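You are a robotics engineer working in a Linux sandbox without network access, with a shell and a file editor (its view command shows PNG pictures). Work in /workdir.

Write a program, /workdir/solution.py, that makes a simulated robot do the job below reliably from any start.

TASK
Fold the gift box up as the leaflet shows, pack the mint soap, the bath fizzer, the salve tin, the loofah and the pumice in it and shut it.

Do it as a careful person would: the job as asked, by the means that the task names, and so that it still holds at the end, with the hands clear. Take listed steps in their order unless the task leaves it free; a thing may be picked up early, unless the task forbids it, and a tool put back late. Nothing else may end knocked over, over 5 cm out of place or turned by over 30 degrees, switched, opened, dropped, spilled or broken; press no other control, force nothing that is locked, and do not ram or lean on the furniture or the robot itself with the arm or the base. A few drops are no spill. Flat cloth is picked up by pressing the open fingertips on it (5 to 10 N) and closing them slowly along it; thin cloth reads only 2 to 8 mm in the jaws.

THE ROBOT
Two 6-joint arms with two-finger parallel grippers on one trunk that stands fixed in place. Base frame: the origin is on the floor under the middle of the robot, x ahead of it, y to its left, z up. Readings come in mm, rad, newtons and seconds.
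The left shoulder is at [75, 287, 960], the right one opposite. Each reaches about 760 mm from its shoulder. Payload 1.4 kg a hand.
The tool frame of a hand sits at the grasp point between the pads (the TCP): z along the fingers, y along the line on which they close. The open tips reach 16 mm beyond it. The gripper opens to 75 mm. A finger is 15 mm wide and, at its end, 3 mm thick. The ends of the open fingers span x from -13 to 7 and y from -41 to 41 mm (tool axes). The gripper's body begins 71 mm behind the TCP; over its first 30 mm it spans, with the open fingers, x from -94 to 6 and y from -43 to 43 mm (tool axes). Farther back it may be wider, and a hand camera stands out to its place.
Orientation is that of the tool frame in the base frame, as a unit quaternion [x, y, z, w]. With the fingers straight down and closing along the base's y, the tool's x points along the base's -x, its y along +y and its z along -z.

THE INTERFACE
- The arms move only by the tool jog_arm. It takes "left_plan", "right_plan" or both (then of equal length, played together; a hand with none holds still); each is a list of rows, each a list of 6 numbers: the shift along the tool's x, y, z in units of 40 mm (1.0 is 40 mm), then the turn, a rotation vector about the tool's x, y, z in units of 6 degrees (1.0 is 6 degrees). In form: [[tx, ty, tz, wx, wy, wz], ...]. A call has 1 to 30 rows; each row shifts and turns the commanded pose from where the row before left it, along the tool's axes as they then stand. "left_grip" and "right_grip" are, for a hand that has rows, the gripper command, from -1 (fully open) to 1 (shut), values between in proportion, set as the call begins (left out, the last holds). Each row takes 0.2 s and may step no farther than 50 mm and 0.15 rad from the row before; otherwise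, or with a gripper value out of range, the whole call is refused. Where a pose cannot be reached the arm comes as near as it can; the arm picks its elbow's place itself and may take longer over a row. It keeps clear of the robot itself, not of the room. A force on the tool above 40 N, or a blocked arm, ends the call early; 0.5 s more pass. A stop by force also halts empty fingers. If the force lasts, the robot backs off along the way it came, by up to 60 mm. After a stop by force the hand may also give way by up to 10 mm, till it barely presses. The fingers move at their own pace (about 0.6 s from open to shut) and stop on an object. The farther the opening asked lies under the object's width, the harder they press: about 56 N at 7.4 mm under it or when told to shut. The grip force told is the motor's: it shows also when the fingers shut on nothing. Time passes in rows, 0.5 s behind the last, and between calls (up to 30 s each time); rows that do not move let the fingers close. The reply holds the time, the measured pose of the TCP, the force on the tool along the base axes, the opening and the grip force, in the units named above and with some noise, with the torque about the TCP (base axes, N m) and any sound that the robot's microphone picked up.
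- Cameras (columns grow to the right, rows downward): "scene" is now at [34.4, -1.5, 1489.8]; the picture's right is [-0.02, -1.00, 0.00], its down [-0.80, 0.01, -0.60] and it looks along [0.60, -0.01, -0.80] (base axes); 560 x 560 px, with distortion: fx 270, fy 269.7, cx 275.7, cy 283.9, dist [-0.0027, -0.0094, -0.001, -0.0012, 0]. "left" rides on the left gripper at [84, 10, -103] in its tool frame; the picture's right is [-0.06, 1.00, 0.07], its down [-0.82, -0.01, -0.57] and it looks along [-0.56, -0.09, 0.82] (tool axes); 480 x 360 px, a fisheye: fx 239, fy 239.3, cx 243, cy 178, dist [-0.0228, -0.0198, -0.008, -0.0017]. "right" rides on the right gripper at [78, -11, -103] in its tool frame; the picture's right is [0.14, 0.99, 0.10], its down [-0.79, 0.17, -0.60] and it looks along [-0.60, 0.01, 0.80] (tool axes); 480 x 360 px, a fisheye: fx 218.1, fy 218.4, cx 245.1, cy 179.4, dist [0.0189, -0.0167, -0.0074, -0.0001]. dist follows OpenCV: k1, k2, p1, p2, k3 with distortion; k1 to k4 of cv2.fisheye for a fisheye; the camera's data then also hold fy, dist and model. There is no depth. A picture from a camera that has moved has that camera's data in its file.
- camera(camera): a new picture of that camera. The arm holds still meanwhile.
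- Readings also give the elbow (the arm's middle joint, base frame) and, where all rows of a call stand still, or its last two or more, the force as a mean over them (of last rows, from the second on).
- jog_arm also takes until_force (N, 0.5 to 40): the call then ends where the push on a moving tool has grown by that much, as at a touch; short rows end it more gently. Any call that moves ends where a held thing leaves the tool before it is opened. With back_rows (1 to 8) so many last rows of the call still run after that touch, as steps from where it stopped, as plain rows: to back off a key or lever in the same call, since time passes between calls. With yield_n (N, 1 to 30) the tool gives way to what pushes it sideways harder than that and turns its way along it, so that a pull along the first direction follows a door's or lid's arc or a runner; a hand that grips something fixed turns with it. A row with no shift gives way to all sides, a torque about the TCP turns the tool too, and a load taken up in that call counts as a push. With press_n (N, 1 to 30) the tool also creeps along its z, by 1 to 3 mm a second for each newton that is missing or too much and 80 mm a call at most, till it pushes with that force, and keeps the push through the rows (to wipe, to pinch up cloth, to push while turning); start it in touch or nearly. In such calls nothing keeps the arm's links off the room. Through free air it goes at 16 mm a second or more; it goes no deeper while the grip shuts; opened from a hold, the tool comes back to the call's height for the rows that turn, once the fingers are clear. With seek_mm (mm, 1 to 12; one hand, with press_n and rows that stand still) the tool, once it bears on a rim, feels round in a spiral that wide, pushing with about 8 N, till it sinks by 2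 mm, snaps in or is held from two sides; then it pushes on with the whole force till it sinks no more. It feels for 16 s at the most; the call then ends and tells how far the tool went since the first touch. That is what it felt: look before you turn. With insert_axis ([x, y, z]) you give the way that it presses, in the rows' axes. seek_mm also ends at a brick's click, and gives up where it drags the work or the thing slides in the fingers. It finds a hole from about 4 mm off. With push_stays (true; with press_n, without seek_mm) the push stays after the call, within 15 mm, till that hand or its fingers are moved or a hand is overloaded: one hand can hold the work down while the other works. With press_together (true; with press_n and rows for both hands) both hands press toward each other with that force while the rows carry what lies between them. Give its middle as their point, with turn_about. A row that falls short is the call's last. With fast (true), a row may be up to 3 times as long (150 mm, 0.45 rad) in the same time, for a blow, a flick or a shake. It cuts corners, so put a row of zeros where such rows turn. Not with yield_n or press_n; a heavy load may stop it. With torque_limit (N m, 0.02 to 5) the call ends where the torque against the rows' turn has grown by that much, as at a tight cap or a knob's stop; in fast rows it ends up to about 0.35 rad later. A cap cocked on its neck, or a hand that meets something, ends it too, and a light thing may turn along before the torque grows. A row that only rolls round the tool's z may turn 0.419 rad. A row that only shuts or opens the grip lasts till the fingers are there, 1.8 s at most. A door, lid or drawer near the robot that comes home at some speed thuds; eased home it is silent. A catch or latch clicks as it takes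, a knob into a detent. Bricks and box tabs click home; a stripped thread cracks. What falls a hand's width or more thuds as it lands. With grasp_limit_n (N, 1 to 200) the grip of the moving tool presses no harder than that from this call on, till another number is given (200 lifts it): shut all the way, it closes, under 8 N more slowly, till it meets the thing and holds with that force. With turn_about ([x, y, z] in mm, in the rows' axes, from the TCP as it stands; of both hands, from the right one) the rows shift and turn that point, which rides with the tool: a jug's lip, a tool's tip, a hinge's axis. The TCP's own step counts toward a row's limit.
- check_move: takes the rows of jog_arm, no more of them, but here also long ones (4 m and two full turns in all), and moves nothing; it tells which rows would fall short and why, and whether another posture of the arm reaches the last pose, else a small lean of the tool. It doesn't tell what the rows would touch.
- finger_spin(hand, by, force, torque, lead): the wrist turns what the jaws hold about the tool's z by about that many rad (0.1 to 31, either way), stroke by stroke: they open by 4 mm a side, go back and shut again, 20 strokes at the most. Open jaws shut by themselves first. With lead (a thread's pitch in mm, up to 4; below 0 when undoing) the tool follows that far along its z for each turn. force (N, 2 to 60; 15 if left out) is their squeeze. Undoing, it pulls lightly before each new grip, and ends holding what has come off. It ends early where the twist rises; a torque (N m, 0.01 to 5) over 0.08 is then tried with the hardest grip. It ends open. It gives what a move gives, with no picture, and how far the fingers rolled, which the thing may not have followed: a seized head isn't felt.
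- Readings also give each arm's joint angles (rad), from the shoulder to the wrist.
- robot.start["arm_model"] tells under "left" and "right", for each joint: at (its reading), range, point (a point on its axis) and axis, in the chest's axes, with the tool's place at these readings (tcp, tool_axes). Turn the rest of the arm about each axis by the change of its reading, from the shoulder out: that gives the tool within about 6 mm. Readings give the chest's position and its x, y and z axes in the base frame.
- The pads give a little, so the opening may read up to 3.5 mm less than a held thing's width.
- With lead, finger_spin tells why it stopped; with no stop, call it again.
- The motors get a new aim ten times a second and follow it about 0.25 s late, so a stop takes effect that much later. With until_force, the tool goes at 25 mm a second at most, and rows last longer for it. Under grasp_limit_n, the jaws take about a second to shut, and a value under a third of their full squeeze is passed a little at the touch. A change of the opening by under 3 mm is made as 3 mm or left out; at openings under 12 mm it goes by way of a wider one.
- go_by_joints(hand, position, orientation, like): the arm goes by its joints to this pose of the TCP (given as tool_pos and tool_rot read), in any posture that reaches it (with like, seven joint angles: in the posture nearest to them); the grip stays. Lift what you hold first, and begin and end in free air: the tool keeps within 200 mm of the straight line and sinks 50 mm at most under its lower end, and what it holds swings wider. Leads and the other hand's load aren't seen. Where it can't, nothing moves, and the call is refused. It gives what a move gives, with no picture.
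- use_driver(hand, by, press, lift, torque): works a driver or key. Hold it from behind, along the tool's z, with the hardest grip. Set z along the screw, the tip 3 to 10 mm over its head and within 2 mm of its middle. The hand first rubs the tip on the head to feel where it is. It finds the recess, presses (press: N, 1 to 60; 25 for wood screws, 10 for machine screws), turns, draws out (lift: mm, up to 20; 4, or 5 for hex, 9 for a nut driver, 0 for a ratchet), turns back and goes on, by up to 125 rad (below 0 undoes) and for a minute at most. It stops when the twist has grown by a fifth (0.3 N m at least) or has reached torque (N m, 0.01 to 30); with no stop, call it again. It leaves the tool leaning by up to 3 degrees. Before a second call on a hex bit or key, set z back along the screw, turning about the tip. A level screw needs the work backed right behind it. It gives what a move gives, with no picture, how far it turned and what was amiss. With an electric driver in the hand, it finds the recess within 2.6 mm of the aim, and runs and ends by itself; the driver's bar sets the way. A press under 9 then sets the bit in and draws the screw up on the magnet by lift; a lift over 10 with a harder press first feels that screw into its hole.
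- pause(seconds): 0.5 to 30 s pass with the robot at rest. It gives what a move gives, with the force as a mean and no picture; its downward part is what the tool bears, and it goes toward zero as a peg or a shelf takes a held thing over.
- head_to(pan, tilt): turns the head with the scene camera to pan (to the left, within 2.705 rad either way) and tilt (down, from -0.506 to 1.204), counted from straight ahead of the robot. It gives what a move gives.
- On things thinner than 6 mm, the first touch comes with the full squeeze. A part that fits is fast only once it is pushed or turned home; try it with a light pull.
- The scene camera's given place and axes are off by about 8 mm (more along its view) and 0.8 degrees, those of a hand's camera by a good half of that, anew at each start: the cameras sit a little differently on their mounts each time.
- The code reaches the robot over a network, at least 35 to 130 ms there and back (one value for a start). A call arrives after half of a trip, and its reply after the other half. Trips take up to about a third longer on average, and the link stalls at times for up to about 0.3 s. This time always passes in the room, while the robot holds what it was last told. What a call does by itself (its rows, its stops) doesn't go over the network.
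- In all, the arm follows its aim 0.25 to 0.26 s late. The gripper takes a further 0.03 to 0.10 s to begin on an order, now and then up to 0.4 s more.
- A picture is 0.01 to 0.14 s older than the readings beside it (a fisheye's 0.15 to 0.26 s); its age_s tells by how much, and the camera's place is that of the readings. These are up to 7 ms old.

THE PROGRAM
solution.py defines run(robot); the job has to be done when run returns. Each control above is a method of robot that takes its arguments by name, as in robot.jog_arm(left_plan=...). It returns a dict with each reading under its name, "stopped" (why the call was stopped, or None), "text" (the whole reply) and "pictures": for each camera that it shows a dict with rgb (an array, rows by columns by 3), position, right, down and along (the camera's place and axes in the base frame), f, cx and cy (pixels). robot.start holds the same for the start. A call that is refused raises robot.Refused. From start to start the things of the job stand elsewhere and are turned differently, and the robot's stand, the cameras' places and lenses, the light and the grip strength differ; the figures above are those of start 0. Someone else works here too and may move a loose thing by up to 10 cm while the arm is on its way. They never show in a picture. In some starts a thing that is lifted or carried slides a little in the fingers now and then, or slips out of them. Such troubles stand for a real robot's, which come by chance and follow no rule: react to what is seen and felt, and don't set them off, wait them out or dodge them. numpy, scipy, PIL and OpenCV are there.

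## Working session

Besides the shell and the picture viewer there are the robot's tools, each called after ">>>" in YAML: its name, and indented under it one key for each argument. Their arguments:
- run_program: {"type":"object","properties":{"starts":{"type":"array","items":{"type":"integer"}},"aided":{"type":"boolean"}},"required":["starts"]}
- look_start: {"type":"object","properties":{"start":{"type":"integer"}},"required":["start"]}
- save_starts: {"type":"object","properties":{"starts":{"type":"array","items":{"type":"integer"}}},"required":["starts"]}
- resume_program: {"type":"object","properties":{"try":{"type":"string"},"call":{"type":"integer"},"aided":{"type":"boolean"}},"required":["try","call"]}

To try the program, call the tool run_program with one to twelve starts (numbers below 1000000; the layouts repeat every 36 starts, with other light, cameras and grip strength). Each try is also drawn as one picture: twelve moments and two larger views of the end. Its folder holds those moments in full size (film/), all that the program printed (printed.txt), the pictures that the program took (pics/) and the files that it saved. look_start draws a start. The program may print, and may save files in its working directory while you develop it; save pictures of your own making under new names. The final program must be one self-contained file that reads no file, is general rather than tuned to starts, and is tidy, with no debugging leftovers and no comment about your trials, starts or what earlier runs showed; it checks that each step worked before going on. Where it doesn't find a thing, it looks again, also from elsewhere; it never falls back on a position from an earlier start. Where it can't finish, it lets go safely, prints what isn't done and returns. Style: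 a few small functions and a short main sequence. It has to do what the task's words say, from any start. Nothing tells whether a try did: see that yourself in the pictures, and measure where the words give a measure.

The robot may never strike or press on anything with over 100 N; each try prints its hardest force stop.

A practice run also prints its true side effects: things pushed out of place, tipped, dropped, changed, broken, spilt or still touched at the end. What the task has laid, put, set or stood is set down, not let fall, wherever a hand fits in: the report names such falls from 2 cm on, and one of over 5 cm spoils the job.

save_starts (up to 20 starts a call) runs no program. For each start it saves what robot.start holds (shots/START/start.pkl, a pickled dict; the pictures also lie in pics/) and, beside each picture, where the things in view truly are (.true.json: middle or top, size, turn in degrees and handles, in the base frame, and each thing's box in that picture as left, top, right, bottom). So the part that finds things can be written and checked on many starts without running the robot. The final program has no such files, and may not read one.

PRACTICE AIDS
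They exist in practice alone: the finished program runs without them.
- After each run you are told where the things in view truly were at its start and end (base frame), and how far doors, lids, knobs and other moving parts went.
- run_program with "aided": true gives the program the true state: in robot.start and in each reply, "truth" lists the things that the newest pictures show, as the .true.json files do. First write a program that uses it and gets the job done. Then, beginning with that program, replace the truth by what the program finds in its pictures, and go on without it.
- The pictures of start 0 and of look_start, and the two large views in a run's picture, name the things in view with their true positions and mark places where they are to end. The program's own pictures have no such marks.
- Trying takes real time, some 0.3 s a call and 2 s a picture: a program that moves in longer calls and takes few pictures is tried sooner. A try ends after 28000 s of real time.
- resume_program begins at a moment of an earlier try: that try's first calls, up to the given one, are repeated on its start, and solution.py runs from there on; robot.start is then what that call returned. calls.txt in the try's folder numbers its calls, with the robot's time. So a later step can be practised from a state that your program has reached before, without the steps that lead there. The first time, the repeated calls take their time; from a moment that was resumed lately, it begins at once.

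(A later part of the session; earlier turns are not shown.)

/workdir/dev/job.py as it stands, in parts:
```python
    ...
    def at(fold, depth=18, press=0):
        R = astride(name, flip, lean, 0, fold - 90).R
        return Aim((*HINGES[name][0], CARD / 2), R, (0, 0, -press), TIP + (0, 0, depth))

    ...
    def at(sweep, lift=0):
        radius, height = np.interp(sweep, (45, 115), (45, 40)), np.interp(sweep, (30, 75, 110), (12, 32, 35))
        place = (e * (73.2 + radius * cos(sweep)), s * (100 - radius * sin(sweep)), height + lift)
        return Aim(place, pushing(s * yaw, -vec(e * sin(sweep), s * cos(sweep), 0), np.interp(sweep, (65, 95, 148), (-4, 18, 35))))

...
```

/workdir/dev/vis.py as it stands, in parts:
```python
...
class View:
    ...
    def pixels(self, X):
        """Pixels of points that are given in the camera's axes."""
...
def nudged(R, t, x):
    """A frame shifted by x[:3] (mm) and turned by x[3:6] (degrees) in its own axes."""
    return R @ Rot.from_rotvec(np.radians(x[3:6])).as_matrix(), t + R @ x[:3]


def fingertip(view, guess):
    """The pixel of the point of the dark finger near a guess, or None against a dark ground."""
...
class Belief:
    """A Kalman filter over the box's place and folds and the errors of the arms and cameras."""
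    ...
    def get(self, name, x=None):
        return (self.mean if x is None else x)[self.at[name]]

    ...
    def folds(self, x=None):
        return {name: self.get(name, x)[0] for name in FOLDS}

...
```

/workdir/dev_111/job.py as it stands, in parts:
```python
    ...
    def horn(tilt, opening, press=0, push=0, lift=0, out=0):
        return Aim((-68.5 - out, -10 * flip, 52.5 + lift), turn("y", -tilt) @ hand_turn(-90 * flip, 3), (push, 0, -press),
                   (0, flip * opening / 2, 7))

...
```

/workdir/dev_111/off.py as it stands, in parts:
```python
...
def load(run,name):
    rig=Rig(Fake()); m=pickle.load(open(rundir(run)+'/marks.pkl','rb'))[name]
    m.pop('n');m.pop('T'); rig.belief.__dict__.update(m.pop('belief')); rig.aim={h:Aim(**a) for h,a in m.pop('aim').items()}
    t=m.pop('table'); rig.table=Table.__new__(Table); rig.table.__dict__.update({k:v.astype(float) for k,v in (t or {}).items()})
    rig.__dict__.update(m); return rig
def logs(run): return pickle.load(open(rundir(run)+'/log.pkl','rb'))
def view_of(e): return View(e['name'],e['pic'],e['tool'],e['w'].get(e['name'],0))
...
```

```bash
cd /workdir && cat dev/W dev/M dev/E; ls runs | tail -8; ls runs/122*/pics; ls runs/121*/pics | tail -50 | grep png; dev/T 121_500011 886-960; cat dev/dbg.py
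```

```text
#!/usr/bin/env python3
exec(open('/workdir/dev/ev.py').read().split("if __name__")[0])
ims=[]
for a in sys.argv[1:]:
    r,i=a.split(':'); e=logs(r)[int(i)]; B=Belief(); B.mean=e.get('after',e['before'][0]); im=overlay(B,view_of(e),0)
    ims.append(cv2.resize(im[130:400,80:440],(480,360)) if im.shape[0]==560 else im)
mont(ims,3 if len(ims)!=4 else 2,'/tmp/a.png',1,sys.argv[1:])
#!/usr/bin/env python3
# montage of an unaided run's pictures: run first last (negative indices)
import sys,glob,cv2,numpy as np
a=sys.argv[1]; d=glob.glob(f'/workdir/runs/{a.split("_")[0]}_start{a.split("_")[1]}')[0]
P=sorted(glob.glob(d+'/pics/*.png'),key=lambda f:int(f.split('/')[-1].split('_')[0]))[int(sys.argv[2]):int(sys.argv[3]) or None]; o=[]
for f in P:
    im=cv2.imread(f); im=im[180:360,150:390] if 'scene' in f else im
    im=cv2.resize(im,(320,240),interpolation=cv2.INTER_CUBIC); cv2.putText(im,f.split('/')[-1][:-4],(4,18),0,0.6,(0,255,0),2); o.append(im)
o+=[0*o[0]]*(-len(o)%4); cv2.imwrite('/tmp/a.png',np.vstack([np.hstack(o[i:i+4]) for i in range(0,len(o),4)]))
#!/usr/bin/env python3
# end views of runs: last packed picture, scene after packing, last hand picture, last scene
import sys,glob,cv2,numpy as np,json
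rows=[]
for a in sys.argv[1:]:
  for d in sorted(glob.glob(f'/workdir/runs/{a.split("_")[0]}_start{a.split("_")[1] if "_" in a else "*"}')):
    P=sorted(glob.glob(d+'/pics/*.png'),key=lambda f:int(f.split('/')[-1].split('_')[0]))
    S=[i for i,f in enumerate(P) if 'scene' in f]
    def crop(f,ref):
        im=cv2.imread(f)
        if 'scene' in f:
            im=im[200:350,165:365]
        return cv2.resize(im,(320,240),interpolation=cv2.INTER_CUBIC)
    r=np.hstack([crop(f,P[-1]) for f in (P[S[-2]-1],P[S[-2]],P[-2],P[-1])]); cv2.putText(r,d.split('start')[-1],(4,22),0,0.8,(0,255,0),2); rows.append(r)
cv2.imwrite('/tmp/a.png',np.vstack(rows))
116_start71
117_start500011
117_start71
118_start71
119_start500011
120_start71
121_start500011
122_start500011
936_left.json
936_left.png
937_right.json
937_right.png
938_scene.json
938_scene.png
929_right.png
940_scene.png
945_left.png
954_left.png
957_scene.png
962_right.png
988_scene.png
993_left.png
998_scene.png
886 l 10,96,29 d 0,-6,7 F 1,1,12 w2  [ 6 -7 2] 1.0
888 l 10,96,110 d -2,0,0 F 1,-1,-2 w30 ls=92 [ 4 -13 2] 1.0
891 l 312,86,196 d -1,-3,1 F 0,-1,0 w30  
895 r -68,-10,124 d -2,-1,2 F -4,4,0 w45  [0 0 2] -1.1
899 r -66,-10,94 d -2,-1,0 F -3,2,1 w45  [-6 5 2] -1.2
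900 r -66,-10,94 d 0,-1,2 F 0,0,0 w45  
901 r -66,-10,94 d 1,0,1 F 0,-1,1 w45  
902 r -66,-10,52 d 13,-7,41 F 0,-1,5 w45  [9 0 2] 0.8
903 r -68,-10,52 d 1,-3,5 F 0,-1,2 w30  [11 0 2] 1.8
905 r -68,-10,52 d 6,-1,1 F 4,-2,6 w22  [15 -1 2] 1.8
905 r -68,-10,52 d 6,-1,1 F 4,-2,6 w22  
906 l 301,0,146 d -1,2,-1 F 0,0,1 w0  
908 l 301,0,41 d 0,-1,3 F 0,-1,1 w0  
909 l 175,0,168 d -9,0,1 F 3,-2,0 w0 lid=8 [13 -1 9] 1.8 tilt5
910 l 52,0,173 d -2,0,0 F 3,-2,-1 w0  [11 -1 16] 1.8 tilt11
911 l -16,0,132 d 1,-1,1 F 2,0,3 w0 back=91 lid=50 [ 9 -1 25] 1.8 tilt18
912 r -68,-10,52 d -3,-1,-7 F 1,0,2 w22  
913 l -34,0,101 d 25,-5,9 F 9,1,12 w0 lid=58 flap=51 [ 0 -5 9] -0.2 tilt6
915 r -68,-10,52 d -14,-1,-16 F -6,4,2 w23 back=85 lid=56 flap=78 [-13 -7 2] 0.8
915 r -68,-10,52 d -14,-1,-16 F -6,4,2 w23  
918 l -6,-1,196 d -1,4,-7 F -1,-1,-1 w20 lbe=89 lid=72 flap=112 [-31 -13 2] -2.2
920 r -122,-12,129 d 1,1,-4 F 7,-7,1 w43 lid=52 flap=73 [-23 -13 2] -2.2
921 l 306,92,196 d -2,-3,-7 F -2,0,1 w20  [-16 -5 2] 3.8
922 r -735,101,196 d 7,8,-4 F 1,2,-2 w43 back=37 lid=38 
926 l 10,94,110 d 1,3,-2 F 1,-1,1 w38 back=83 lid=58 [-13 5 2] 2.7
931 l 10,94,210 d 1,-2,-2 F -1,0,-2 w58 back=46 lid=39 [-14 4 2] 2.7
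932 l 319,75,196 d 0,-1,-1 F -3,2,-1 w58  


import zlib, traceback, pickle, copy, base64, time
np.set_printoptions(precision=1,suppress=True,linewidth=200)
SHORT={'front wall':'front','wall top':'top','inner wall':'inner','back wall':'back','lid flap':'flap','left lid wing':'left wing','right lid wing':'right wing'}
ABBR=lambda k:''.join(w[0] for w in k.split()) if ' ' in k else k
class Spy:
    def __init__(s,robot): s.r=robot; s.Refused=robot.Refused; s.T={}; s.cur={}; s.n=0; s.snd=[]; s.start=s.note(robot.start)
    def note(s,r):
        s.cur={t['name']:t for t in r.get('truth',[])}; s.T.update(s.cur)
        for k,v in r.items():
            if 'out of reach' in k or (k=='stopped' and v): say('  !!',s.n,k if k!='stopped' else '',str(v).replace('stopped in ','')[:62],nl='')
            if 'sound' in k or 'hear' in k: say('~~',s.n,v,nl='')
        return r
    def __getattr__(s,k):
        def f(**kw):
            r=getattr(s.r,k)(**kw); s.n+=1; return s.note(r)
        return f
LOG=[]; DES=[15]; LAST={}
def say(*a,nl='\n'):
    with open('log.txt','a') as f: print(nl+str(a[0]),*a[1:],file=f,end=' ')
def tfolds(T):
    return {SHORT.get(k[9:],k[9:]):t['now'] for k,t in T.items() if 'now' in t}
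def tbox(rig):
    b=rig.robot.cur.get('gift box')
    if not b: return ''
    R,p=rig.belief.box(); d=np.round(R.T@(vec(*b['centre'])-p-vec(0,0,1.5))).astype(int)
    return f"{d} {((b['yaw']+90-rig.belief.get('box')[3]+180)%360-180) if 'yaw' in b else 99:.1f}"+(f" tilt{b['tilt']}" if b.get('tilt') else '')
def newbox(rig):
    t=tbox(rig); o=LAST.get('box'); LAST['box']=t or o; return '' if t==o else t
def sh(rig,h=None,tag=''):
    R,p=rig.belief.box(); o=[]
    for h in ([h] if h else SIDE):
        o+=[h[0],np.round(R.T@(rig.aim[h].place-p)).astype(int),np.round(rig.where(h)).astype(int),'F',np.round(R.T@rig.reading[h+'_ft_force']).astype(int),f'w{rig.opening(h):.0f}','L',np.round(np.degrees(np.arcsin((R.T@rig.belief.tool(h,rig.joints(h))[1])[:2,2]))).astype(int)]
    o+=[f'DESYNC{h[0]}{d:.0f}' for h in SIDE for d in [np.linalg.norm(rig.felt_command(h)[0]-rig.command[h][0])] if d>DES[0]]
    g=gap(*[arm_balls(h,*rig.read_pose(h)) for h in SIDE]); o+=[f'gap{g:.0f}'] if g<25 else []
    say(rig.robot.n,tag,*o,'|',newbox(rig),' '.join(f'{ABBR(k)}={v:.1f}' if abs(v)<10 else f'{ABBR(k)}={v:.0f}' for k,v in sorted(tfolds(rig.robot.cur).items()) if abs(v-LAST.get(k,0))>.7)); LAST.update({k:v for k,v in tfolds(rig.robot.cur).items() if abs(v-LAST.get(k,0))>.7})
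_see=Belief.see_box; _pic=Rig.picture; _move=Rig.move
SEE=[0.6]; TRACE=[]; RIG=[]; VERB=[1]
def picture(rig,cam):
    v=_pic(rig,cam); LOG.append(dict(n=rig.robot.n,name=cam,pic=v.lens,tool=rig.read_pose(cam) if cam in SIDE else None,before=(rig.belief.mean.copy(),rig.belief.cov.copy()),truth=dict(rig.robot.cur),T=dict(rig.robot.T),off=getattr(rig,'off',None),where=[f.name for f in traceback.extract_stack()[-7:-1]],q={h:rig.joints(h) for h in SIDE},w={h:rig.opening(h) for h in SIDE})); v.index=len(LOG)-1; return v
def see_box(b,view,*a,**k):
    LOG[view.index].setdefault('fits',[]).append((b.mean.copy(),b.cov.copy())); LOG[view.index]['before']=LOG[view.index]['fits'][0]
    r=_see(b,view,*a,**k); LOG[view.index]['after']=b.mean.copy(); LOG[view.index].setdefault('shares',[]).append(r)
    if r<SEE[0] and view.index and len(LOG[view.index]['shares'])==1: say(f'<{view.name[0]}#{view.index}:{100*r:.0f}>',nl='')
    return r
def where(self, hand, point=None):
    (p, R), (box_R, box_p) = self.belief.tool(hand, self.joints(hand)), self.belief.box()
    return box_R.T @ (p + R @ (self.aim[hand].point if point is None else vec(*point)) - box_p)
Rig.where=where
def move(rig,paths,*a,**k):
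    r=_move(rig,paths,*a,**k)
    R,p=rig.belief.box()
    for h in paths: TRACE.append(dict(n=rig.robot.n,h=h,at=[(f.name,f.line) for f in traceback.extract_stack()[-5:-1] if f.name not in('go','move','travel')][-1],aim=R.T@(rig.aim[h].place-p),pos=rig.where(h),F=R.T@rig.reading[h+'_ft_force'],push=R.T@rig.aim[h].force,w=rig.opening(h),folds=tfolds(rig.robot.T),box=tbox(rig)))
    if VERB[0]: sh(rig,list(paths)[0] if len(paths)==1 else None)
    return r
Belief.see_box=see_box; Rig.picture=picture; Rig.move=move
MARKS={}
def mark(rig,name,loud=1):
    rig.reading=rig.robot.pause(seconds=0.5)
    MARKS[name]=copy.deepcopy(dict({k:v for k,v in rig.__dict__.items() if k not in('tries','robot','reading','belief','aim','table','packed')},packed=[t.__dict__ for t in rig.packed],table=rig.table and {k:np.asarray(v).clip(-120,127).astype(np.int8) if k!='board' else v for k,v in rig.table.__dict__.items()},n=rig.robot.n,T=rig.robot.T,belief=rig.belief.__dict__,aim={h:a.__dict__ for h,a in rig.aim.items()}))
    if loud: say('== mark',name,rig.robot.n,f"t={rig.reading['time_s']:.0f}")
def begin(robot):
    rig=Rig(Spy(robot)); RIG[:]=[rig]
    if RESUME:
        m=pickle.loads(zlib.decompress(base64.b64decode(RESUME))); rig.robot.n=m.pop('n'); rig.robot.T=m.pop('T'); rig.belief.__dict__.update(m.pop('belief')); rig.aim={h:Aim(**a) for h,a in m.pop('aim').items()}; t=m.pop('table'); rig.table=Table.__new__(Table); rig.table.__dict__.update({k:v.astype(float) for k,v in (t or {}).items()}); rig.packed=[Treat(**t) for t in m.pop('packed',[]) or []] if not isinstance(m.get('packed'),int) else [Treat((0,0,0),0,40,40)]*5*m.pop('packed'); rig.__dict__.update(m)
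    return rig
def run(robot):
    rig=begin(robot)
    try: main(rig)
    except (Unfinished,SystemError) as e: say('END',e)
    except Exception: say(traceback.format_exc()[-700:])
    finally:
        pickle.dump(LOG,open('log.pkl','wb')); pickle.dump(TRACE,open('trace.pkl','wb')); pickle.dump(MARKS,open('marks.pkl','wb'))
_perform=perform; _carry=carry; _pause=Rig.pause; _recover=recover; _review=Rig.review; _transfer=transfer; _fold=fold
def recover(rig,*a):
    import sys
    say('RECOVER',str(sys.exc_info()[1])[:25]); r=_recover(rig,*a); say(changes(rig),nl=''); return r
def carry(rig,hand,side,grip,station):
    mark(rig,str(rig.robot.n+1),0); say(rig.robot.n,'carry',hand[0]+side[0],station.astype(int)); _carry(rig,hand,side,grip,station)
def told(way):
    def f(rig):
        if isinstance(rig,Rig):
            mark(rig,str(rig.robot.n+1),0)
            say(rig.robot.n,way.func.__name__.split('_')[0],*[ABBR(v) if k=='name' else v[0].upper() if k=='hand' else v for k,v in way.keywords.items() if k in('hand','name','yaw','lean') and (v!=0 or k=='yaw')])
        way(rig)
    f.func=way.func
    return f
def changes(rig,th=3,bel=1):
    B=rig.belief.folds(); T=tfolds(rig.robot.T); o=[]
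    for k in FOLDS:
        t=T.get(k,0) if T else B[k]
        if abs(t-LAST.get(k,0))>th or bel and abs(B[k]-LAST.get('b'+k,0))>th:
            o.append(f'{ABBR(k)}={t:.0f}'+(f'/{B[k]:.0f}' if bel and abs(B[k]-t)>3.5 else '')); LAST[k]=t
            if bel: LAST['b'+k]=B[k]
    return ' '.join(o)
def review(rig,*a):
    _review(rig,*a); b=rig.robot.cur.get('gift box'); say('>',changes(rig),nl='')
    if b and hasattr(rig,'off'):
        d=vec(*b['centre'],b['yaw']+90)-rig.belief.get('box')-rig.off; d[3]=(d[3]+180)%360-180
        if np.hypot(*d[:2])>7 or abs(d[3])>3 or abs(d[2])>7: say('ERR',np.round(d).astype(int),nl='')
        rig.off=rig.off+0.4*d
BUDGET=[999]
def perform(rig,name,steps,*a,**k):
    BUDGET[0]-=1
    if BUDGET[0]<0: raise SystemError('budget')
    return _perform(rig,name,[[told(w) for w in steps[0]],*steps[1:]],*a,**k)
def pause(rig,s):
    _pause(rig,s)
    if s>1 and VERB[0]: say('(',changes(rig,9,0),')',nl='')
Rig.pause=pause; Rig.review=review
ITEMS=('pumice','mint soap','loofah','salve tin','bath fizzer')
def nearest(rig,place):
    R,p=rig.belief.box(); c=[(np.linalg.norm((d:=R.T@(vec(*t['centre'])-p-rig.off[:3])-place)[:2]),n,d,t) for n,t in rig.robot.cur.items() if n in ITEMS]
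    if not c: return ''
    _,n,d,t=min(c); return f"{n[:4]} {np.round(d).astype(int)} y{(t.get('yaw',0)-rig.belief.get('box')[3])%180:.0f}"+(f" tilt{t['tilt']}" if t.get('tilt') else '')
_si=slipped_in
def slipped_in(rig):
    r=_si(rig); say('slipped',*['%.0f%s'%(100*t.score,nearest(rig,t.place)[:1]) for t in r]); return r
def transfer(rig,o,t,hand,pick,put,laid):
    say(rig.robot.n,'take',hand,np.round(t.place).astype(int),f'{t.length}x{t.width} y{t.heading%180:.0f} s{t.score:.2f} lean{np.degrees(np.arccos(-pick.R[2,2])):.0f}',nearest(rig,t.place))
    _transfer(rig,o,t,hand,pick,put,laid); say('put',np.round(put.place[:2]).astype(int),nearest(rig,put.place)[4:],nl='')
_tu=turned_up
def turned_up(rig,*a):
    r=_tu(rig,*a); say('turned up',*[(np.round(t.place),nearest(rig,t.place)) for t in r],nl=''); return r
```

```bash
cd /workdir && python3 - <<'E'
import pickle,glob
L=pickle.load(open(glob.glob('runs/121_*/log.pkl')[0],'rb'))
for i,e in enumerate(L): print(i,e['n'],e['name'],e.get('shares'))
E
dev/W 121:0 121:5; python3 - <<'E'
import cv2,numpy as np
a=cv2.imread('/tmp/a.png'); b=cv2.imread('/workdir/runs/122_start500011/pics/937_right.png')
print(a.shape,b.shape)
a[:360,960:1440]=b
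cv2.imwrite('/tmp/a.png',a)
E
```

```text
0 865 right [np.float64(0.75)]
1 876 scene [np.float64(0.8489795918367347), np.float64(0.8408163265306122), np.float64(0.8223140495867769), np.float64(0.8189300411522634), np.float64(0.8155737704918032), np.float64(0.5319148936170213), np.float64(0.289198606271777)]
2 881 left [np.float64(0.8490566037735849)]
3 890 left [np.float64(0.7427184466019418)]
4 893 scene [np.float64(0.7714285714285715), np.float64(0.8215767634854771)]
5 898 right [np.float64(0.7931034482758621)]
6 924 scene [np.float64(0.551440329218107), np.float64(0.2673992673992674), np.float64(0.8527131782945736), np.float64(0.8638132295719845), np.float64(0.8643410852713178), np.float64(0.9195402298850575), np.float64(0.6842105263157895), np.float64(0.40669856459330145)]
7 929 left [np.float64(0.4268292682926829)]
8 934 scene [np.float64(0.5424354243542435), np.float64(0.16753926701570682), np.float64(0.8923076923076924), np.float64(0.8803088803088803), np.float64(0.8793774319066148), np.float64(0.8721804511278195), np.float64(0.6458333333333334), np.float64(0.3577586206896552)]
(360, 1440, 3) (360, 480, 3)
```

View /tmp/a.png

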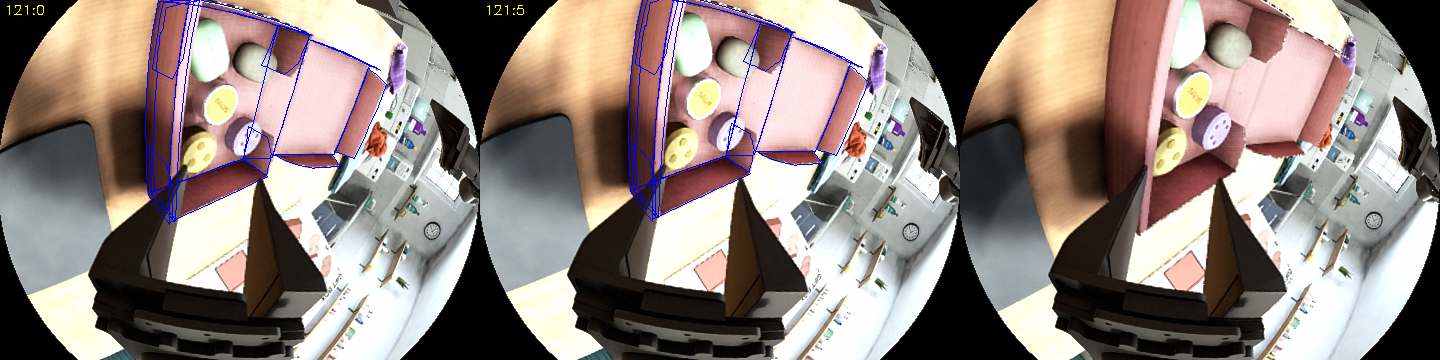

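```bash
cd /workdir && sed -n 75,330p dev/vis.py
```

```text
def finger_edges(opening):
    """For each finger, points on its four edges in the tool's frame."""
    z = np.arange(16.0, -60, -6)
    thickness = np.interp(-z, (-16, 8, 28, 48), (3, 5.5, 14, 23))
    finger = np.concatenate([np.c_[x, opening / 2 + y, z] for x in (6 + 0 * z, z - 21) for y in (0 * z, thickness)])
    return np.array([finger, finger * (1, -1, 1)])


class View:
    """One picture with its lens; mount is the camera's given place on its hand, or else in the base frame."""

    def __init__(self, name, picture, tool=None, opening=0):
        self.name, self.lens = name, picture
        self.rgb = picture["rgb"].astype(np.float32)
        R = Rot.from_matrix(np.array([picture[k] for k in ("right", "down", "along")]).T).as_matrix()
        self.mount = (R, vec(*picture["position"]))
        solids = list((PLATE_PIECES - self.mount[1]) @ R)
        if tool:
            self.mount = (tool[1].T @ R, tool[1].T @ (self.mount[1] - tool[0]))
            self.joints = joints_for(name, *tool)
            solids += list((finger_edges(opening) - self.mount[1]) @ self.mount[0])
        hidden = np.zeros(self.rgb.shape[:2], np.uint8)
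        for solid in solids:
            cv2.fillConvexPoly(hidden, cv2.convexHull(self.pixels(solid).astype(np.int32)), 1)
        self.hidden = cv2.dilate(hidden, disc(6 if tool else 2))

    def pixels(self, X):
        """Pixels of points that are given in the camera's axes."""
        lens, d = self.lens, self.lens["dist"]
        if lens["model"] == "fisheye":
            radius = np.hypot(X[..., 0], X[..., 1]) + 1e-9
            angle = np.arctan2(radius, X[..., 2])
            t = np.minimum(angle, 1.25) ** 2
            scale = angle * (1 + t * (d[0] + t * (d[1] + t * (d[2] + t * d[3])))) / radius
            x, y = X[..., 0] * scale, X[..., 1] * scale
        else:
            depth = np.maximum(X[..., 2], 1.0)
            a, b = X[..., 0] / depth, X[..., 1] / depth
            r = np.minimum(a * a + b * b, 3.0)
            scale = 1 + r * (d[0] + r * (d[1] + r * d[4]))
            x = a * scale + 2 * d[2] * a * b + d[3] * (r + 2 * a * a)
            y = b * scale + d[2] * (r + 2 * b * b) + 2 * d[3] * a * b
        return np.stack([lens["f"] * x + lens["cx"], lens["fy"] * y + lens["cy"]], -1)


def sample(image, pixels):
    flat = pixels.reshape(len(pixels), -1, 2).astype(np.float32)
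    values = cv2.remap(image, flat[..., 0], flat[..., 1], cv2.INTER_LINEAR)
    return values.reshape(pixels.shape[:-1] + image.shape[2:])


def placed(folds, panel, points):
    frames = list(panel_frames(folds).values())
    R, t = np.array([f[0] for f in frames]), np.array([f[1] for f in frames])
    return np.einsum("nij,nj->ni", R[panel], points) + t[panel]


def silhouette(view, R, t, folds):
    """The rim points on the box's outline in a picture, where R and t take box points to the camera."""
    height, width = view.rgb.shape[:2]
    mask = np.zeros((2 * height, 2 * width), np.uint8)
    for (_, _, _, outline), (Rp, tp) in zip(PANELS.values(), panel_frames(folds).values()):
        ring = np.array([np.linspace(vec(*a, CARD / 2), vec(*b, CARD / 2), 8)
                         for a, b in zip(outline, outline[1:] + outline[:1])]).reshape(-1, 3)
        cv2.fillPoly(mask, [np.round(2 * view.pixels((ring @ Rp.T + tp) @ R.T + t)).astype(np.int32)], 255)

    middle, further = (view.pixels(placed(folds, RIM_PANEL, points) @ R.T + t) for points in (RIM_POINT, RIM_POINT + RIM_ALONG))
    length = np.linalg.norm(further - middle, axis=1, keepdims=True) + 1e-9
    normal, steps = (further - middle)[:, ::-1] * vec(1, -1) / length, vec(1.5, 3, 5)[:, None]
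    ahead, behind = (sample(mask, 2 * (middle[:, None] + s * steps * normal[:, None])) > 127 for s in (1, -1))
    normal *= np.where(ahead.all(1), -1, 1)[:, None]
    keep = (ahead.all(1) & ~behind.any(1)) | (behind.all(1) & ~ahead.any(1))
    keep &= (length[:, 0] > 0.12) & (middle > 4).all(1) & (middle < vec(width - 5, height - 5)).all(1)
    keep &= sample(view.hidden, middle[None])[0] == 0
    return RIM_PANEL[keep], RIM_POINT[keep], normal[keep]


def hue_of(colours):
    """The hue from red (0) to yellow (1), and where there is light or colour enough to tell it."""
    red, green, blue = np.moveaxis(colours, -1, 0)
    chroma = abs(red - np.minimum(green, blue))
    glare = 0.6 * np.maximum(green - 180, 0)
    return (green - blue) / (chroma + 5 + glare), (chroma > 14) | (red > 190)


def edge_offsets(view, pixels, normal, reach):
    """How far along each normal the card's edge lies in the picture, how clear it is, and whether no finger hides it.

    In light and in shade the card is less yellow than the wood, and in glare it is much bluer;
    the whole change of colour then places the edge exactly.
    """
    window = 2 * int(3 + reach / 4)
    steps = np.arange(-2 * reach - window, 2 * reach + window + 1) / 2
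    across = normal[:, ::-1] * vec(1, -1)
    line = pixels[:, None] + steps[:, None] * normal[:, None]
    colours = np.mean([sample(view.rgb, line + k * across[:, None]) for k in range(-3, 4)], 0)
    hue, lit = hue_of(colours)
    card, wood = max(np.percentile(hue[:, :window], 40), -0.05), np.percentile(hue[:, -window:], 60)
    contrast = np.interp(wood - card, (0.08, 0.36, 1.0), (0.08, 0.36, 0.66))
    cardlike = np.where(lit, np.clip(1 - (hue - card) / contrast, 0.15, 0.85), 0.5)
    before, after = (sliding_window_view(cardlike, window, 1)[:, part].mean(-1) for part in (slice(-window - 1), slice(window + 1, None)))
    score = np.minimum(before - 0.5, 0.5 - after) + (before - after) / 2
    if reach <= 5:
        blue = np.log(colours[..., 2] + 30)
        score = np.maximum(score, (blue[:, window - 4:-window - 4] - blue[:, window + 4:4 - window]).clip(max=0.3))
    best = np.argmax(score * (1 - 0.3 * (steps[window:-window] / reach) ** 2), 1)
    rows, at = np.arange(len(best)), best + window
    near = colours[rows[:, None], at[:, None] + np.arange(-5, 6)]
    change = (np.diff(near, axis=1) ** 2).sum(-1) ** 2 + 1e-6
    fine = change @ np.arange(-2.25, 2.3, 0.5) / change.sum(1)
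    return steps[at] + fine, np.clip(3 * score[rows, best] - 0.5, 0, 1), lit[:, len(steps) // 2 + vec(-6, 0, 6).astype(int)].all(1)


def fit_outline(view, model, start, reaches):
    """Fit model(z) -> (R, t, folds) to the box's outline, where z is standard normal beforehand.

    Gives z, what the picture tells about it (an information matrix) and the share of the outline that was met.
    """
    z = start.copy()
    for reach in reaches:
        panel, points, normal = silhouette(view, *model(z))
        if len(points) < 12:
            return z, None, 0.0

        def shown(values):
            R, t, folds = model(values)
            return view.pixels(placed(folds, panel, points) @ R.T + t)

        pixels = shown(z)
        offsets, clear, lit = edge_offsets(view, pixels, normal, reach)
        J = np.array([((shown(z + d) - pixels) * normal).sum(1) / 0.01 for d in 0.01 * np.eye(len(z))]).T
        change = np.zeros(len(z))
        for scale in reach * vec(1.5, 0.9, 0.6, 0.45, 0.3, 0.3):
            weight = clear / (1 + ((offsets - J @ change) / scale) ** 2) ** 2 / ((0.3 * reach) ** 2 + EDGE_NOISE ** 2)
            information = J.T @ (J * weight[:, None])
            change = np.linalg.solve(information + np.eye(len(z)), J.T @ (weight * offsets) - z)
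        z = z + change
    met = (clear > 0.3) & (np.abs(offsets - J @ change) < (2.6 if view.name in SIDE else 1.6))
    return z, information, met.sum() / max((lit | met).sum(), 0.6 * len(met), 12)


def nudged(R, t, x):
    """A frame shifted by x[:3] (mm) and turned by x[3:6] (degrees) in its own axes."""
    return R @ Rot.from_rotvec(np.radians(x[3:6])).as_matrix(), t + R @ x[:3]


def fingertip(view, guess):
    """The pixel of the point of the dark finger near a guess, or None against a dark ground."""
    grid = np.stack(np.meshgrid(np.arange(-26, 26, 0.25), np.arange(-26, 30, 0.25)), -1) + guess
    red = sample(view.rgb[..., 0], grid)
    bright, dark = np.percentile(red[:100], 30), np.percentile(red, 4)
    if bright < 2.5 * dark + 20:
        return None
    _, labels, stats, _ = cv2.connectedComponentsWithStats((red < (bright + dark) / 2).astype(np.uint8))
    finger = 1 + np.argmax(stats[1:, 4])
    top = stats[finger, 1]
    if top == 0 or top + stats[finger, 3] < len(red):
        return None
    columns = np.nonzero(labels[top:top + 8] == finger)[1]
    return vec(grid[0, columns, 0].mean(), grid[top, 0, 1])


class Belief:
    """A Kalman filter over the box's place and folds and the errors of the arms and cameras."""

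    def __init__(self):
        spreads = {"box": [15, 15, 8, 3], "scene mount": [5, 5, 12, 0.7, 0.7, 0.7]}
        for hand in SIDE:
            spreads[hand + " joints"] = [0.7, 1, 1.3, 4, 1.8, 3.2]
            spreads[hand + " play"] = PLAY
            spreads[hand + " foot"] = [2.5, 3, 2]
            spreads[hand + " mount"] = [2.6, 2.6, 7, 0.4, 0.4, 0.4]
        spreads.update({name: [0.0] for name in FOLDS})
        ends = np.cumsum([len(s) for s in spreads.values()])
        self.at = {name: np.arange(end - len(s), end) for (name, s), end in zip(spreads.items(), ends)}
        self.mean = np.zeros(ends[-1])
        self.cov = np.diag(np.concatenate(list(spreads.values())) ** 2.0)
        for hand in SIDE:
            self.tie_foot(hand)

    def tie_foot(self, hand):
        """An arm reads truest in the middle of its working space: there its shift makes up for its joints' errors."""
        middle, mix = vec(310, 245 * SIDE[hand], 840), np.eye(len(self.mean))
        moved, _ = pose_for(hand, joints_for(hand, middle, DOWN) + np.radians(np.eye(6)))
        mix[np.ix_(self.at[hand + " foot"], self.at[hand + " joints"])] = (middle - moved).T
        self.cov = mix @ self.cov @ mix.T

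    def get(self, name, x=None):
        return (self.mean if x is None else x)[self.at[name]]

    def reset(self, name, value, spread):
        at = self.at[name]
        self.mean[at], self.cov[at], self.cov[:, at] = value, 0, 0
        self.cov[at, at] = np.square(spread)

    def expect(self, folds):
        """Take the likely (angle, spread) of some panels."""
        for name, (angle, spread) in folds.items():
            self.reset(name, angle, spread)

    def loosen(self, name, spread):
        self.cov[self.at[name], self.at[name]] += np.square(spread)

    def folds(self, x=None):
        return {name: self.get(name, x)[0] for name in FOLDS}

    def box(self, x=None):
        place = self.get("box", x)
        return turn("z", place[3]), place[:3]

    def joint_error(self, hand, x=None):
        return np.radians(self.get(hand + " joints", x) + self.get(hand + " play", x))

    def tool(self, hand, q, x=None):
        """Where the tool truly is at these joint readings."""
        p, R = pose_for(hand, q + self.joint_error(hand, x))
        return p + self.get(hand + " foot", x), R

    def joints(self, hand, p, R):
        """The joint readings at which the tool truly has a pose."""
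        return joints_for(hand, p - self.get(hand + " foot"), R) - self.joint_error(hand)

    def margins(self, hand, p, R):
        """What is left at a pose to each joint's limit and to full stretch (degrees), and to the plate (mm)."""
        q = self.joints(hand, p, R)
        angles = np.concatenate([q - JOINT_RANGE[:, 0], JOINT_RANGE[:, 1] - q, q[..., 2:3] - 0.5], -1)
        return np.concatenate([np.degrees(angles), off_plate(hand, p, R)], -1)

    def slack(self, hand, p, R):
        return self.margins(hand, p, R).min(-1)

    def camera(self, view, x=None):
        """Where the camera truly was for a picture."""
        R, p = nudged(*view.mount, self.get(view.name + " mount", x))
        if view.name not in SIDE:
            return R, p
        tool_p, tool_R = self.tool(view.name, view.joints, x)
        return tool_R @ R, tool_p + tool_R @ p

    def observe(self, predict, seen, noise):
        """Take in a measurement that predict(x) foretells, unless it is far off."""
        expected = predict(self.mean)
        H = np.array([(predict(self.mean + d) - expected) / 1e-3 for d in 1e-3 * np.eye(len(self.mean))]).T
        inverse = np.linalg.inv(H @ self.cov @ H.T + noise ** 2 * np.eye(len(H)))
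        if (seen - expected) @ inverse @ (seen - expected) > 25:
            return False
        gain = self.cov @ H.T @ inverse
        self.mean, self.cov = self.mean + gain @ (seen - expected), self.cov - gain @ H @ self.cov
        return True

    def see_fingers(self, view, opening):
        """Place the hand's camera by the two fingertips in its picture."""
        tips = np.array([[6.0, s * (opening / 2 + 1.6), 16.0] for s in (-1, 1)])

        def predict(x):
            R, p = nudged(*view.mount, self.get(view.name + " mount", x))
```

```bash
cd /workdir && cat > /tmp/sh.py <<'E'
import pickle,glob,numpy as np,re,sys
lo=int(sys.argv[1])
for f in sorted(glob.glob('/workdir/runs/1*/trace.pkl')):
    if int(f.split('/')[-2][:3])<lo: continue
    T=pickle.load(open(f,'rb'))
    idx=[i for i,e in enumerate(T) if 'horn(45, 22, 9' in e['at'][1] or ('grip=22' in e['at'][1] and 'horn' in e['at'][1])]
    seen=-9
    for i in idx:
        if i-seen<3: continue
        seen=i
        j=max(k for k in range(i) if T[k]['aim'][2]>72 and T[k]['h']==T[i]['h'])
        def B(e):
            m=re.findall(r'-?\d+',e['box'].split(']')[0]); return m[0] if m else '?'
        def tilt(e):
            m=re.search(r'tilt(\d+)',e['box']); return int(m[1]) if m else 0
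        after=T[i:i+16]
        print(f.split('/')[-2],T[i]['h'][0],'v%d'%T[i]['aim'][1],'box u',B(T[j]),'->',B(T[i]),'d',np.round(T[i]['pos']-T[i]['aim']).astype(int),'tilt',max(map(tilt,after)),'u later',' '.join(B(e) for e in after[3:11]),'lid %.0f'%T[min(i+17,len(T)-1)]['folds'].get('lid',0))
E
python3 /tmp/sh.py 103
```

```text
103_start29 r v-9 box u -2 -> -2 d [-3  2 -5] tilt 0 u later -2 -2 -2 -2 -2 -4 -4 -8 lid 95
103_start30 r v-10 box u -5 -> -6 d [-2  2 -4] tilt 0 u later -6 -5 -5 -5 -5 -6 -6 -10 lid 93
103_start31 r v-9 box u -3 -> -3 d [-2 -1 -4] tilt 1 u later -3 -3 -3 -3 -3 -6 -6 -6 lid 94
103_start35 r v-10 box u -4 -> -5 d [-1  1 -5] tilt 1 u later -4 -4 -4 -5 -5 -6 -6 -9 lid 95
106_start36 r v-9 box u 0 -> 0 d [-2 -1 -5] tilt 0 u later 0 0 0 0 0 -2 -2 -8 lid 95
106_start37 r v-10 box u -2 -> -2 d [-1  0 -6] tilt 1 u later -2 -1 -1 -1 -2 -3 -3 -7 lid 94
106_start39 r v-9 box u -1 -> -1 d [-2  1 -4] tilt 1 u later -1 -1 -1 -1 -1 -2 -2 -7 lid 94
106_start53 r v-10 box u -5 -> -5 d [-2  2 -5] tilt 2 u later -5 -5 -5 -5 -5 -7 -7 -10 lid 94
106_start58 r v-10 box u -2 -> -2 d [-1  2 -6] tilt 0 u later -2 -2 -2 -2 -2 -4 -4 -4 lid 93
107_start43 r v-9 box u 0 -> 0 d [-2  0 -6] tilt 1 u later 0 0 0 -1 -1 -4 -4 -6 lid 91
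108_start38 r v-10 box u -3 -> -3 d [-1  3 -5] tilt 1 u later -3 -3 -3 -3 -3 -4 -4 -9 lid 93
108_start57 r v-10 box u 3 -> 3 d [ 0  2 -5] tilt 0 u later 3 3 3 3 3 4 4 -1 lid 92
108_start64 r v-9 box u -4 -> -4 d [-1  2 -6] tilt 0 u later -4 -4 -4 -4 -4 -6 -6 -12 lid 94
108_start72 r v-10 box u -1 -> -1 d [-1  0 -4] tilt 1 u later -1 -1 -1 -1 -1 -2 -2 -6 lid 94
108_start75 r v-9 box u -1 -> -1 d [-2  1 -4] tilt 0 u later -1 -1 -1 -1 -1 -2 -2 -5 lid 93
109_start113 r v-10 box u 0 -> -2 d [-2  0 -6] tilt 0 u later -2 -1 -1 -2 -2 -4 -4 -10 lid 94
109_start42 r v-10 box u -1 -> -1 d [ 0  4 -5] tilt 1 u later -2 -2 -2 -2 -2 -5 -5 -6 lid 94
109_start44 r v-9 box u -6 -> -7 d [-1  3 -6] tilt 2 u later -7 -7 -7 -7 -8 -11 -11 -15 lid 94
109_start45 r v-10 box u 0 -> 0 d [-2  1 -3] tilt 2 u later -2 -2 -1 -1 -2 -3 -3 -8 lid 94
109_start46 r v-9 box u -1 -> -1 d [-1  3 -3] tilt 0 u later -1 -1 -1 -1 -1 -1 -1 -8 lid 93
109_start47 r v-9 box u 0 -> 0 d [-1  2 -4] tilt 0 u later 1 1 1 1 0 -1 -1 -1 lid 94
110_start47 r v-10 box u 1 -> 2 d [-1  2 -4] tilt 0 u later 2 2 2 1 1 0 0 0 lid 93
117_start71 r v-9 box u -20 -> -20 d [ 2 -2  8] tilt 0 u later -20 -20 -20 -20 -20 -21 -22 -37 lid 42
117_start71 r v-9 box u -4 -> -4 d [-1  2 -6] tilt 0 u later -4 -4 -4 -4 -4 -7 -7 -9 lid 95
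119_start500011 r v-10 box u -7 -> -7 d [ 7 -1 17] tilt 0 u later -3 -7 -7 -7 -7 -7 -7 -7 lid -1
119_start500011 r v-10 box u -7 -> -7 d [ 8 -3 17] tilt 1 u later -7 -3 -3 46 -4 -4 -4 -3 lid -1
119_start500011 r v-9 box u -6 -> -6 d [ 7 -3 16] tilt 0 u later  lid -1
120_start71 r v-9 box u -4 -> -4 d [-2  2 -6] tilt 0 u later -4 -4 -4 -4 -4 -4 -4 -7 lid 94
121_start500011 r v-10 box u -7 -> 9 d [  6 -10  23] tilt 0 u later -4 -1 -1 -8 6 4 4 0 lid -1
121_start500011 r v-9 box u -6 -> 15 d [ 6 -1  1] tilt 18 u later 15 13 11 9 9 0 -13 -13 lid 39
```

```bash
cd /workdir && sed -n 330,361p dev/vis.py; cat dev/ev.py | head -30; cat > /tmp/ff.py <<'E'
exec(open('/workdir/dev/ev.py').read().split("if __name__")[0])
for a in sys.argv[1:]:
    r,i=a.split(':'); e=logs(r)[int(i)]; B=Belief(); B.mean=e['after']; v=view_of(e); h=e['name']
    print(a,'mount',B.get(h+' mount').round(1),'joints',B.get(h+' joints').round(1),'play',B.get(h+' play').round(1),'foot',B.get(h+' foot').round(1),'box',B.get('box').round(1),B.get('box',e['before'][0]).round(1))
    print('sd',np.sqrt(np.diag(e['before'][1]))[np.r_[B.at[h+' mount'],B.at[h+' joints'],B.at[h+' play'],B.at['box']]].round(1))
    o=e['w'][h]; tips=np.array([[6.0,s*(o/2+1.6),16.0] for s in(-1,1)])
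    R,p=nudged(*v.mount,B.get(h+' mount')); px=v.pixels((tips-p)@R); print('tips',px.round(1),[fingertip(v,g) for g in px])
    print({k:round(x) for k,x in B.folds().items()},{k[9:]:t['now'] for k,t in e['T'].items() if 'now' in t},e['T']['gift box'])
E
python3 /tmp/ff.py 121:0 121:5 120:0
```

```text
            R, p = nudged(*view.mount, self.get(view.name + " mount", x))
            return view.pixels((tips - p) @ R).ravel()

        found = [fingertip(view, guess) for guess in predict(self.mean).reshape(2, 2)]
        return all(tip is not None for tip in found) and self.observe(predict, np.ravel(found), 0.8)

    def see_box(self, view, enough=0.5, wariness=0):
        """Match the box to a picture; tells the share of its outline that was met, less some for an unlikely match."""
        used = np.concatenate([at for name, at in self.at.items()
                               if name == "box" or name in FOLDS or name.startswith(view.name)])
        sizes, axes = np.linalg.eigh(self.cov[np.ix_(used, used)])
        basis = self.cov[:, used] @ axes[:, sizes > 1e-5] / np.sqrt(sizes[sizes > 1e-5])

        def model(z):
            x = self.mean + basis @ z
            (camera_R, camera_p), (box_R, box_p) = self.camera(view, x), self.box(x)
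            return camera_R.T @ box_R, camera_R.T @ (box_p - camera_p), self.folds(x)

        count = basis.shape[1]
        starts = [np.zeros(count)] * 2 + list(np.random.default_rng(0).normal(size=(8, count)))
        best = (None, None, 0.0)
        for k, start in enumerate(starts):
            z, information, share = fit_outline(view, model, start, (20, 13, 8, 5, 3, 3) if k else (8, 5, 3, 3))
            share -= wariness * max(z @ z - 8, 0)
            best = (z, information, share) if share > best[2] + 0.01 else best
            if best[2] > 0.95 - 0.03 * k:
                break
        z, information, share = best
        if share >= enough:
            gained = np.eye(count) - np.linalg.inv(information + np.eye(count))
            self.mean, self.cov = self.mean + basis @ z, self.cov - basis @ gained @ basis.T
        return share
exec(open('/workdir/dev/off.py').read())
SHORT={'front wall':'front','wall top':'top','inner wall':'inner','back wall':'back','lid flap':'flap','left lid wing':'left wing','right lid wing':'right wing'}
ABBR=lambda k:''.join(w[0] for w in k.split()) if ' ' in k else k
def tfolds(T): return {SHORT.get(k[9:],k[9:]):t['now'] for k,t in T.items() if 'now' in t}
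def belief_of(e):
    B=Belief(); B.mean,B.cov=e['before'][0].copy(),e['before'][1].copy(); return B
def perr(B,e):
    b=e['truth'].get('gift box')
    if not b: return np.full(3,np.nan)
    R,p=B.box(); d=R.T@(vec(*b['centre'])-p); return vec(d[0],d[1],(b['yaw']+90-B.get('box')[3]+180)%360-180)-(e['off'] or (0,0,0))
def kind(e):
    w=[x for x in e['where'] if x not in('look','picture','f','perform','main','crease')]; return ('pre ' if 'approach' in w else '')+[x for x in w if x not in('review','approach')][-1]
def overlay(B,v,dots=True):
    im=v.rgb[...,::-1].astype(np.uint8).copy(); (cR,cp),(bR,bp)=B.camera(v),B.box()
    if dots and hasattr(v,'debug'):
        px,n,o,c=v.debug[:4]
        for p,cc,oo in zip(px,c,o): cv2.circle(im,tuple(np.round(p).astype(int).tolist()),1,(0,200,0) if cc>.3 and abs(oo)<1.5 else (255,0,0),-1)
    else:
        for (_,_,_,o),(R,t) in zip(PANELS.values(),panel_frames(B.folds()).values()):
            ring=np.array([np.linspace(vec(*a,1.5),vec(*b,1.5),8) for a,b in zip(o,o[1:]+o[:1])]).reshape(-1,3)
            cv2.polylines(im,[np.round(v.pixels(((ring@R.T+t)@bR.T+bp-cp)@cR)).astype(np.int32)],True,(255,0,0),1)
    return im
def one(e):
    B=belief_of(e); v=view_of(e); loose=[k for k in FOLDS if B.cov[B.at[k][0],B.at[k][0]]>10]
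    if e['name'] in SIDE and e['w'][e['name']]>70: B.see_fingers(v,e['w'][e['name']])
    s=B.see_box(v); tf=tfolds(e['T']); return s,perr(B,e),{k:(B.folds()[k],tf.get(k,0),np.sqrt(B.cov[B.at[k][0],B.at[k][0]])) for k in loose},B,v
def run_one(r):
    return [(r,i,e['name'],kind(e),*one(e)[:3]) for i,e in enumerate(logs(r)) if 'review' in e['where']]
if __name__=='__main__':
    if ':' in sys.argv[1]:
121:0 mount [ 3.4 -2.  15.8 -0.2 -0.   0.3] joints [-0.1 -0.5  0.3  1.8  0.7 -3.8] play [ 0.  -0.1  0.   0.1 -0.2 -0.1] foot [ 5.7 -2.  -3.2] box [352.5 255.4 743.8  91.5] [347.3 250.9 744.1  91. ]
sd [0.7 0.6 1.  0.2 0.3 0.3 0.4 0.6 0.7 0.7 0.3 0.5 0.2 0.1 0.1 0.3 0.3 0.3 3.8 3.7 1.7 1.1]
tips [[171.1 164.2]
 [254.8 178.9]] [None, None]
{'front': 88, 'top': 81, 'inner': 99, 'back': 22, 'lid': 0, 'flap': 72, 'left side': 92, 'left front ear': 90, 'left back ear': 100, 'left wing': 91, 'right side': 92, 'right front ear': 90, 'right back ear': 96, 'right wing': 92} {'right front ear': 89.6, 'right side': 90.6, 'front wall': 89.4, 'wall top': 93.5, 'inner wall': 85.6, 'right back ear': 88.6, 'back wall': 21.3, 'left front ear': 89.6, 'left side': 91.6, 'left back ear': 87.5, 'left lid wing': 92.4, 'lid': -1.1, 'right lid wing': 92.1, 'lid flap': 71.7} {'name': 'gift box', 'centre': [347.0, 248.0, 747.0], 'size': [193.0, 153.0, 3.0], 'yaw': 0.0, 'tilt': 0, 'foot_top_z': [745.0, 748.0]}
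121:5 mount [ 3.5 -1.9 15.6 -0.1 -0.1  0.3] joints [-0.  -0.4  0.5  1.5  0.7 -3.8] play [ 0.  -0.   0.   0.1 -0.1 -0.1] foot [ 5.8 -2.1 -1.7] box [353.7 258.  743.6  92.2] [349.3 252.1 743.8  92.1]
sd [0.7 0.6 0.9 0.2 0.3 0.3 0.3 0.6 0.6 0.7 0.3 0.5 0.2 0.1 0.1 0.3 0.3 0.3 4.  4.  1.6 1.1]
tips [[170.1 164.2]
 [255.2 179.1]] [None, None]
{'front': 88, 'top': 81, 'inner': 99, 'back': 22, 'lid': 0, 'flap': 72, 'left side': 93, 'left front ear': 90, 'left back ear': 100, 'left wing': 91, 'right side': 92, 'right front ear': 90, 'right back ear': 96, 'right wing': 92} {'right front ear': 89.6, 'right side': 90.6, 'front wall': 89.4, 'wall top': 93.2, 'inner wall': 86.0, 'right back ear': 88.6, 'back wall': 21.0, 'left front ear': 89.6, 'left side': 91.6, 'left back ear': 92.3, 'left lid wing': 92.3, 'lid': -1.3, 'right lid wing': 92.1, 'lid flap': 71.7} {'name': 'gift box', 'centre': [349.0, 252.0, 747.0], 'size': [193.0, 153.0, 3.0], 'yaw': 1.0, 'tilt': 0, 'foot_top_z': [745.0, 748.0]}
120:0 mount [ 1.2 -1.9 12.4  0.   0.4  0.2] joints [ 0.4  0.2  0.7 -0.1  2.4  0.2] play [0. 0. 0. 0. 0. 0.] foot [2.4 4.8 3. ] box [347.2  97.4 742.8  80.3] [347.2  97.4 742.8  80.3]
sd [0.4 0.4 0.3 0.2 0.2 0.1 0.4 0.5 0.6 0.5 0.2 0.4 0.2 0.1 0.1 0.3 0.3 0.3 3.6 3.7 1.6 1.1]
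tips [[178.  140.9]
 [239.6 145.1]] [array([177.6, 140.4]), array([240. , 144.9])]
{'front': 87, 'top': 81, 'inner': 99, 'back': 23, 'lid': 0, 'flap': 72, 'left side': 89, 'left front ear': 90, 'left back ear': 101, 'left wing': 91, 'right side': 91, 'right front ear': 90, 'right back ear': 94, 'right wing': 93} {'right front ear': 89.6, 'inner wall': 98.3, 'wall top': 80.8, 'front wall': 89.5, 'right side': 90.4, 'left front ear': 89.6, 'left side': 91.6, 'right back ear': 88.0, 'back wall': 21.6, 'left back ear': 88.9, 'left lid wing': 92.9, 'right lid wing': 92.7, 'lid': -0.7, 'lid flap': 71.1} {'name': 'gift box', 'centre': [348.0, 93.0, 745.0], 'size': [193.0, 153.0, 3.0], 'yaw': -10.0, 'tilt': 0, 'foot_top_z': [743.0, 746.0]}
```

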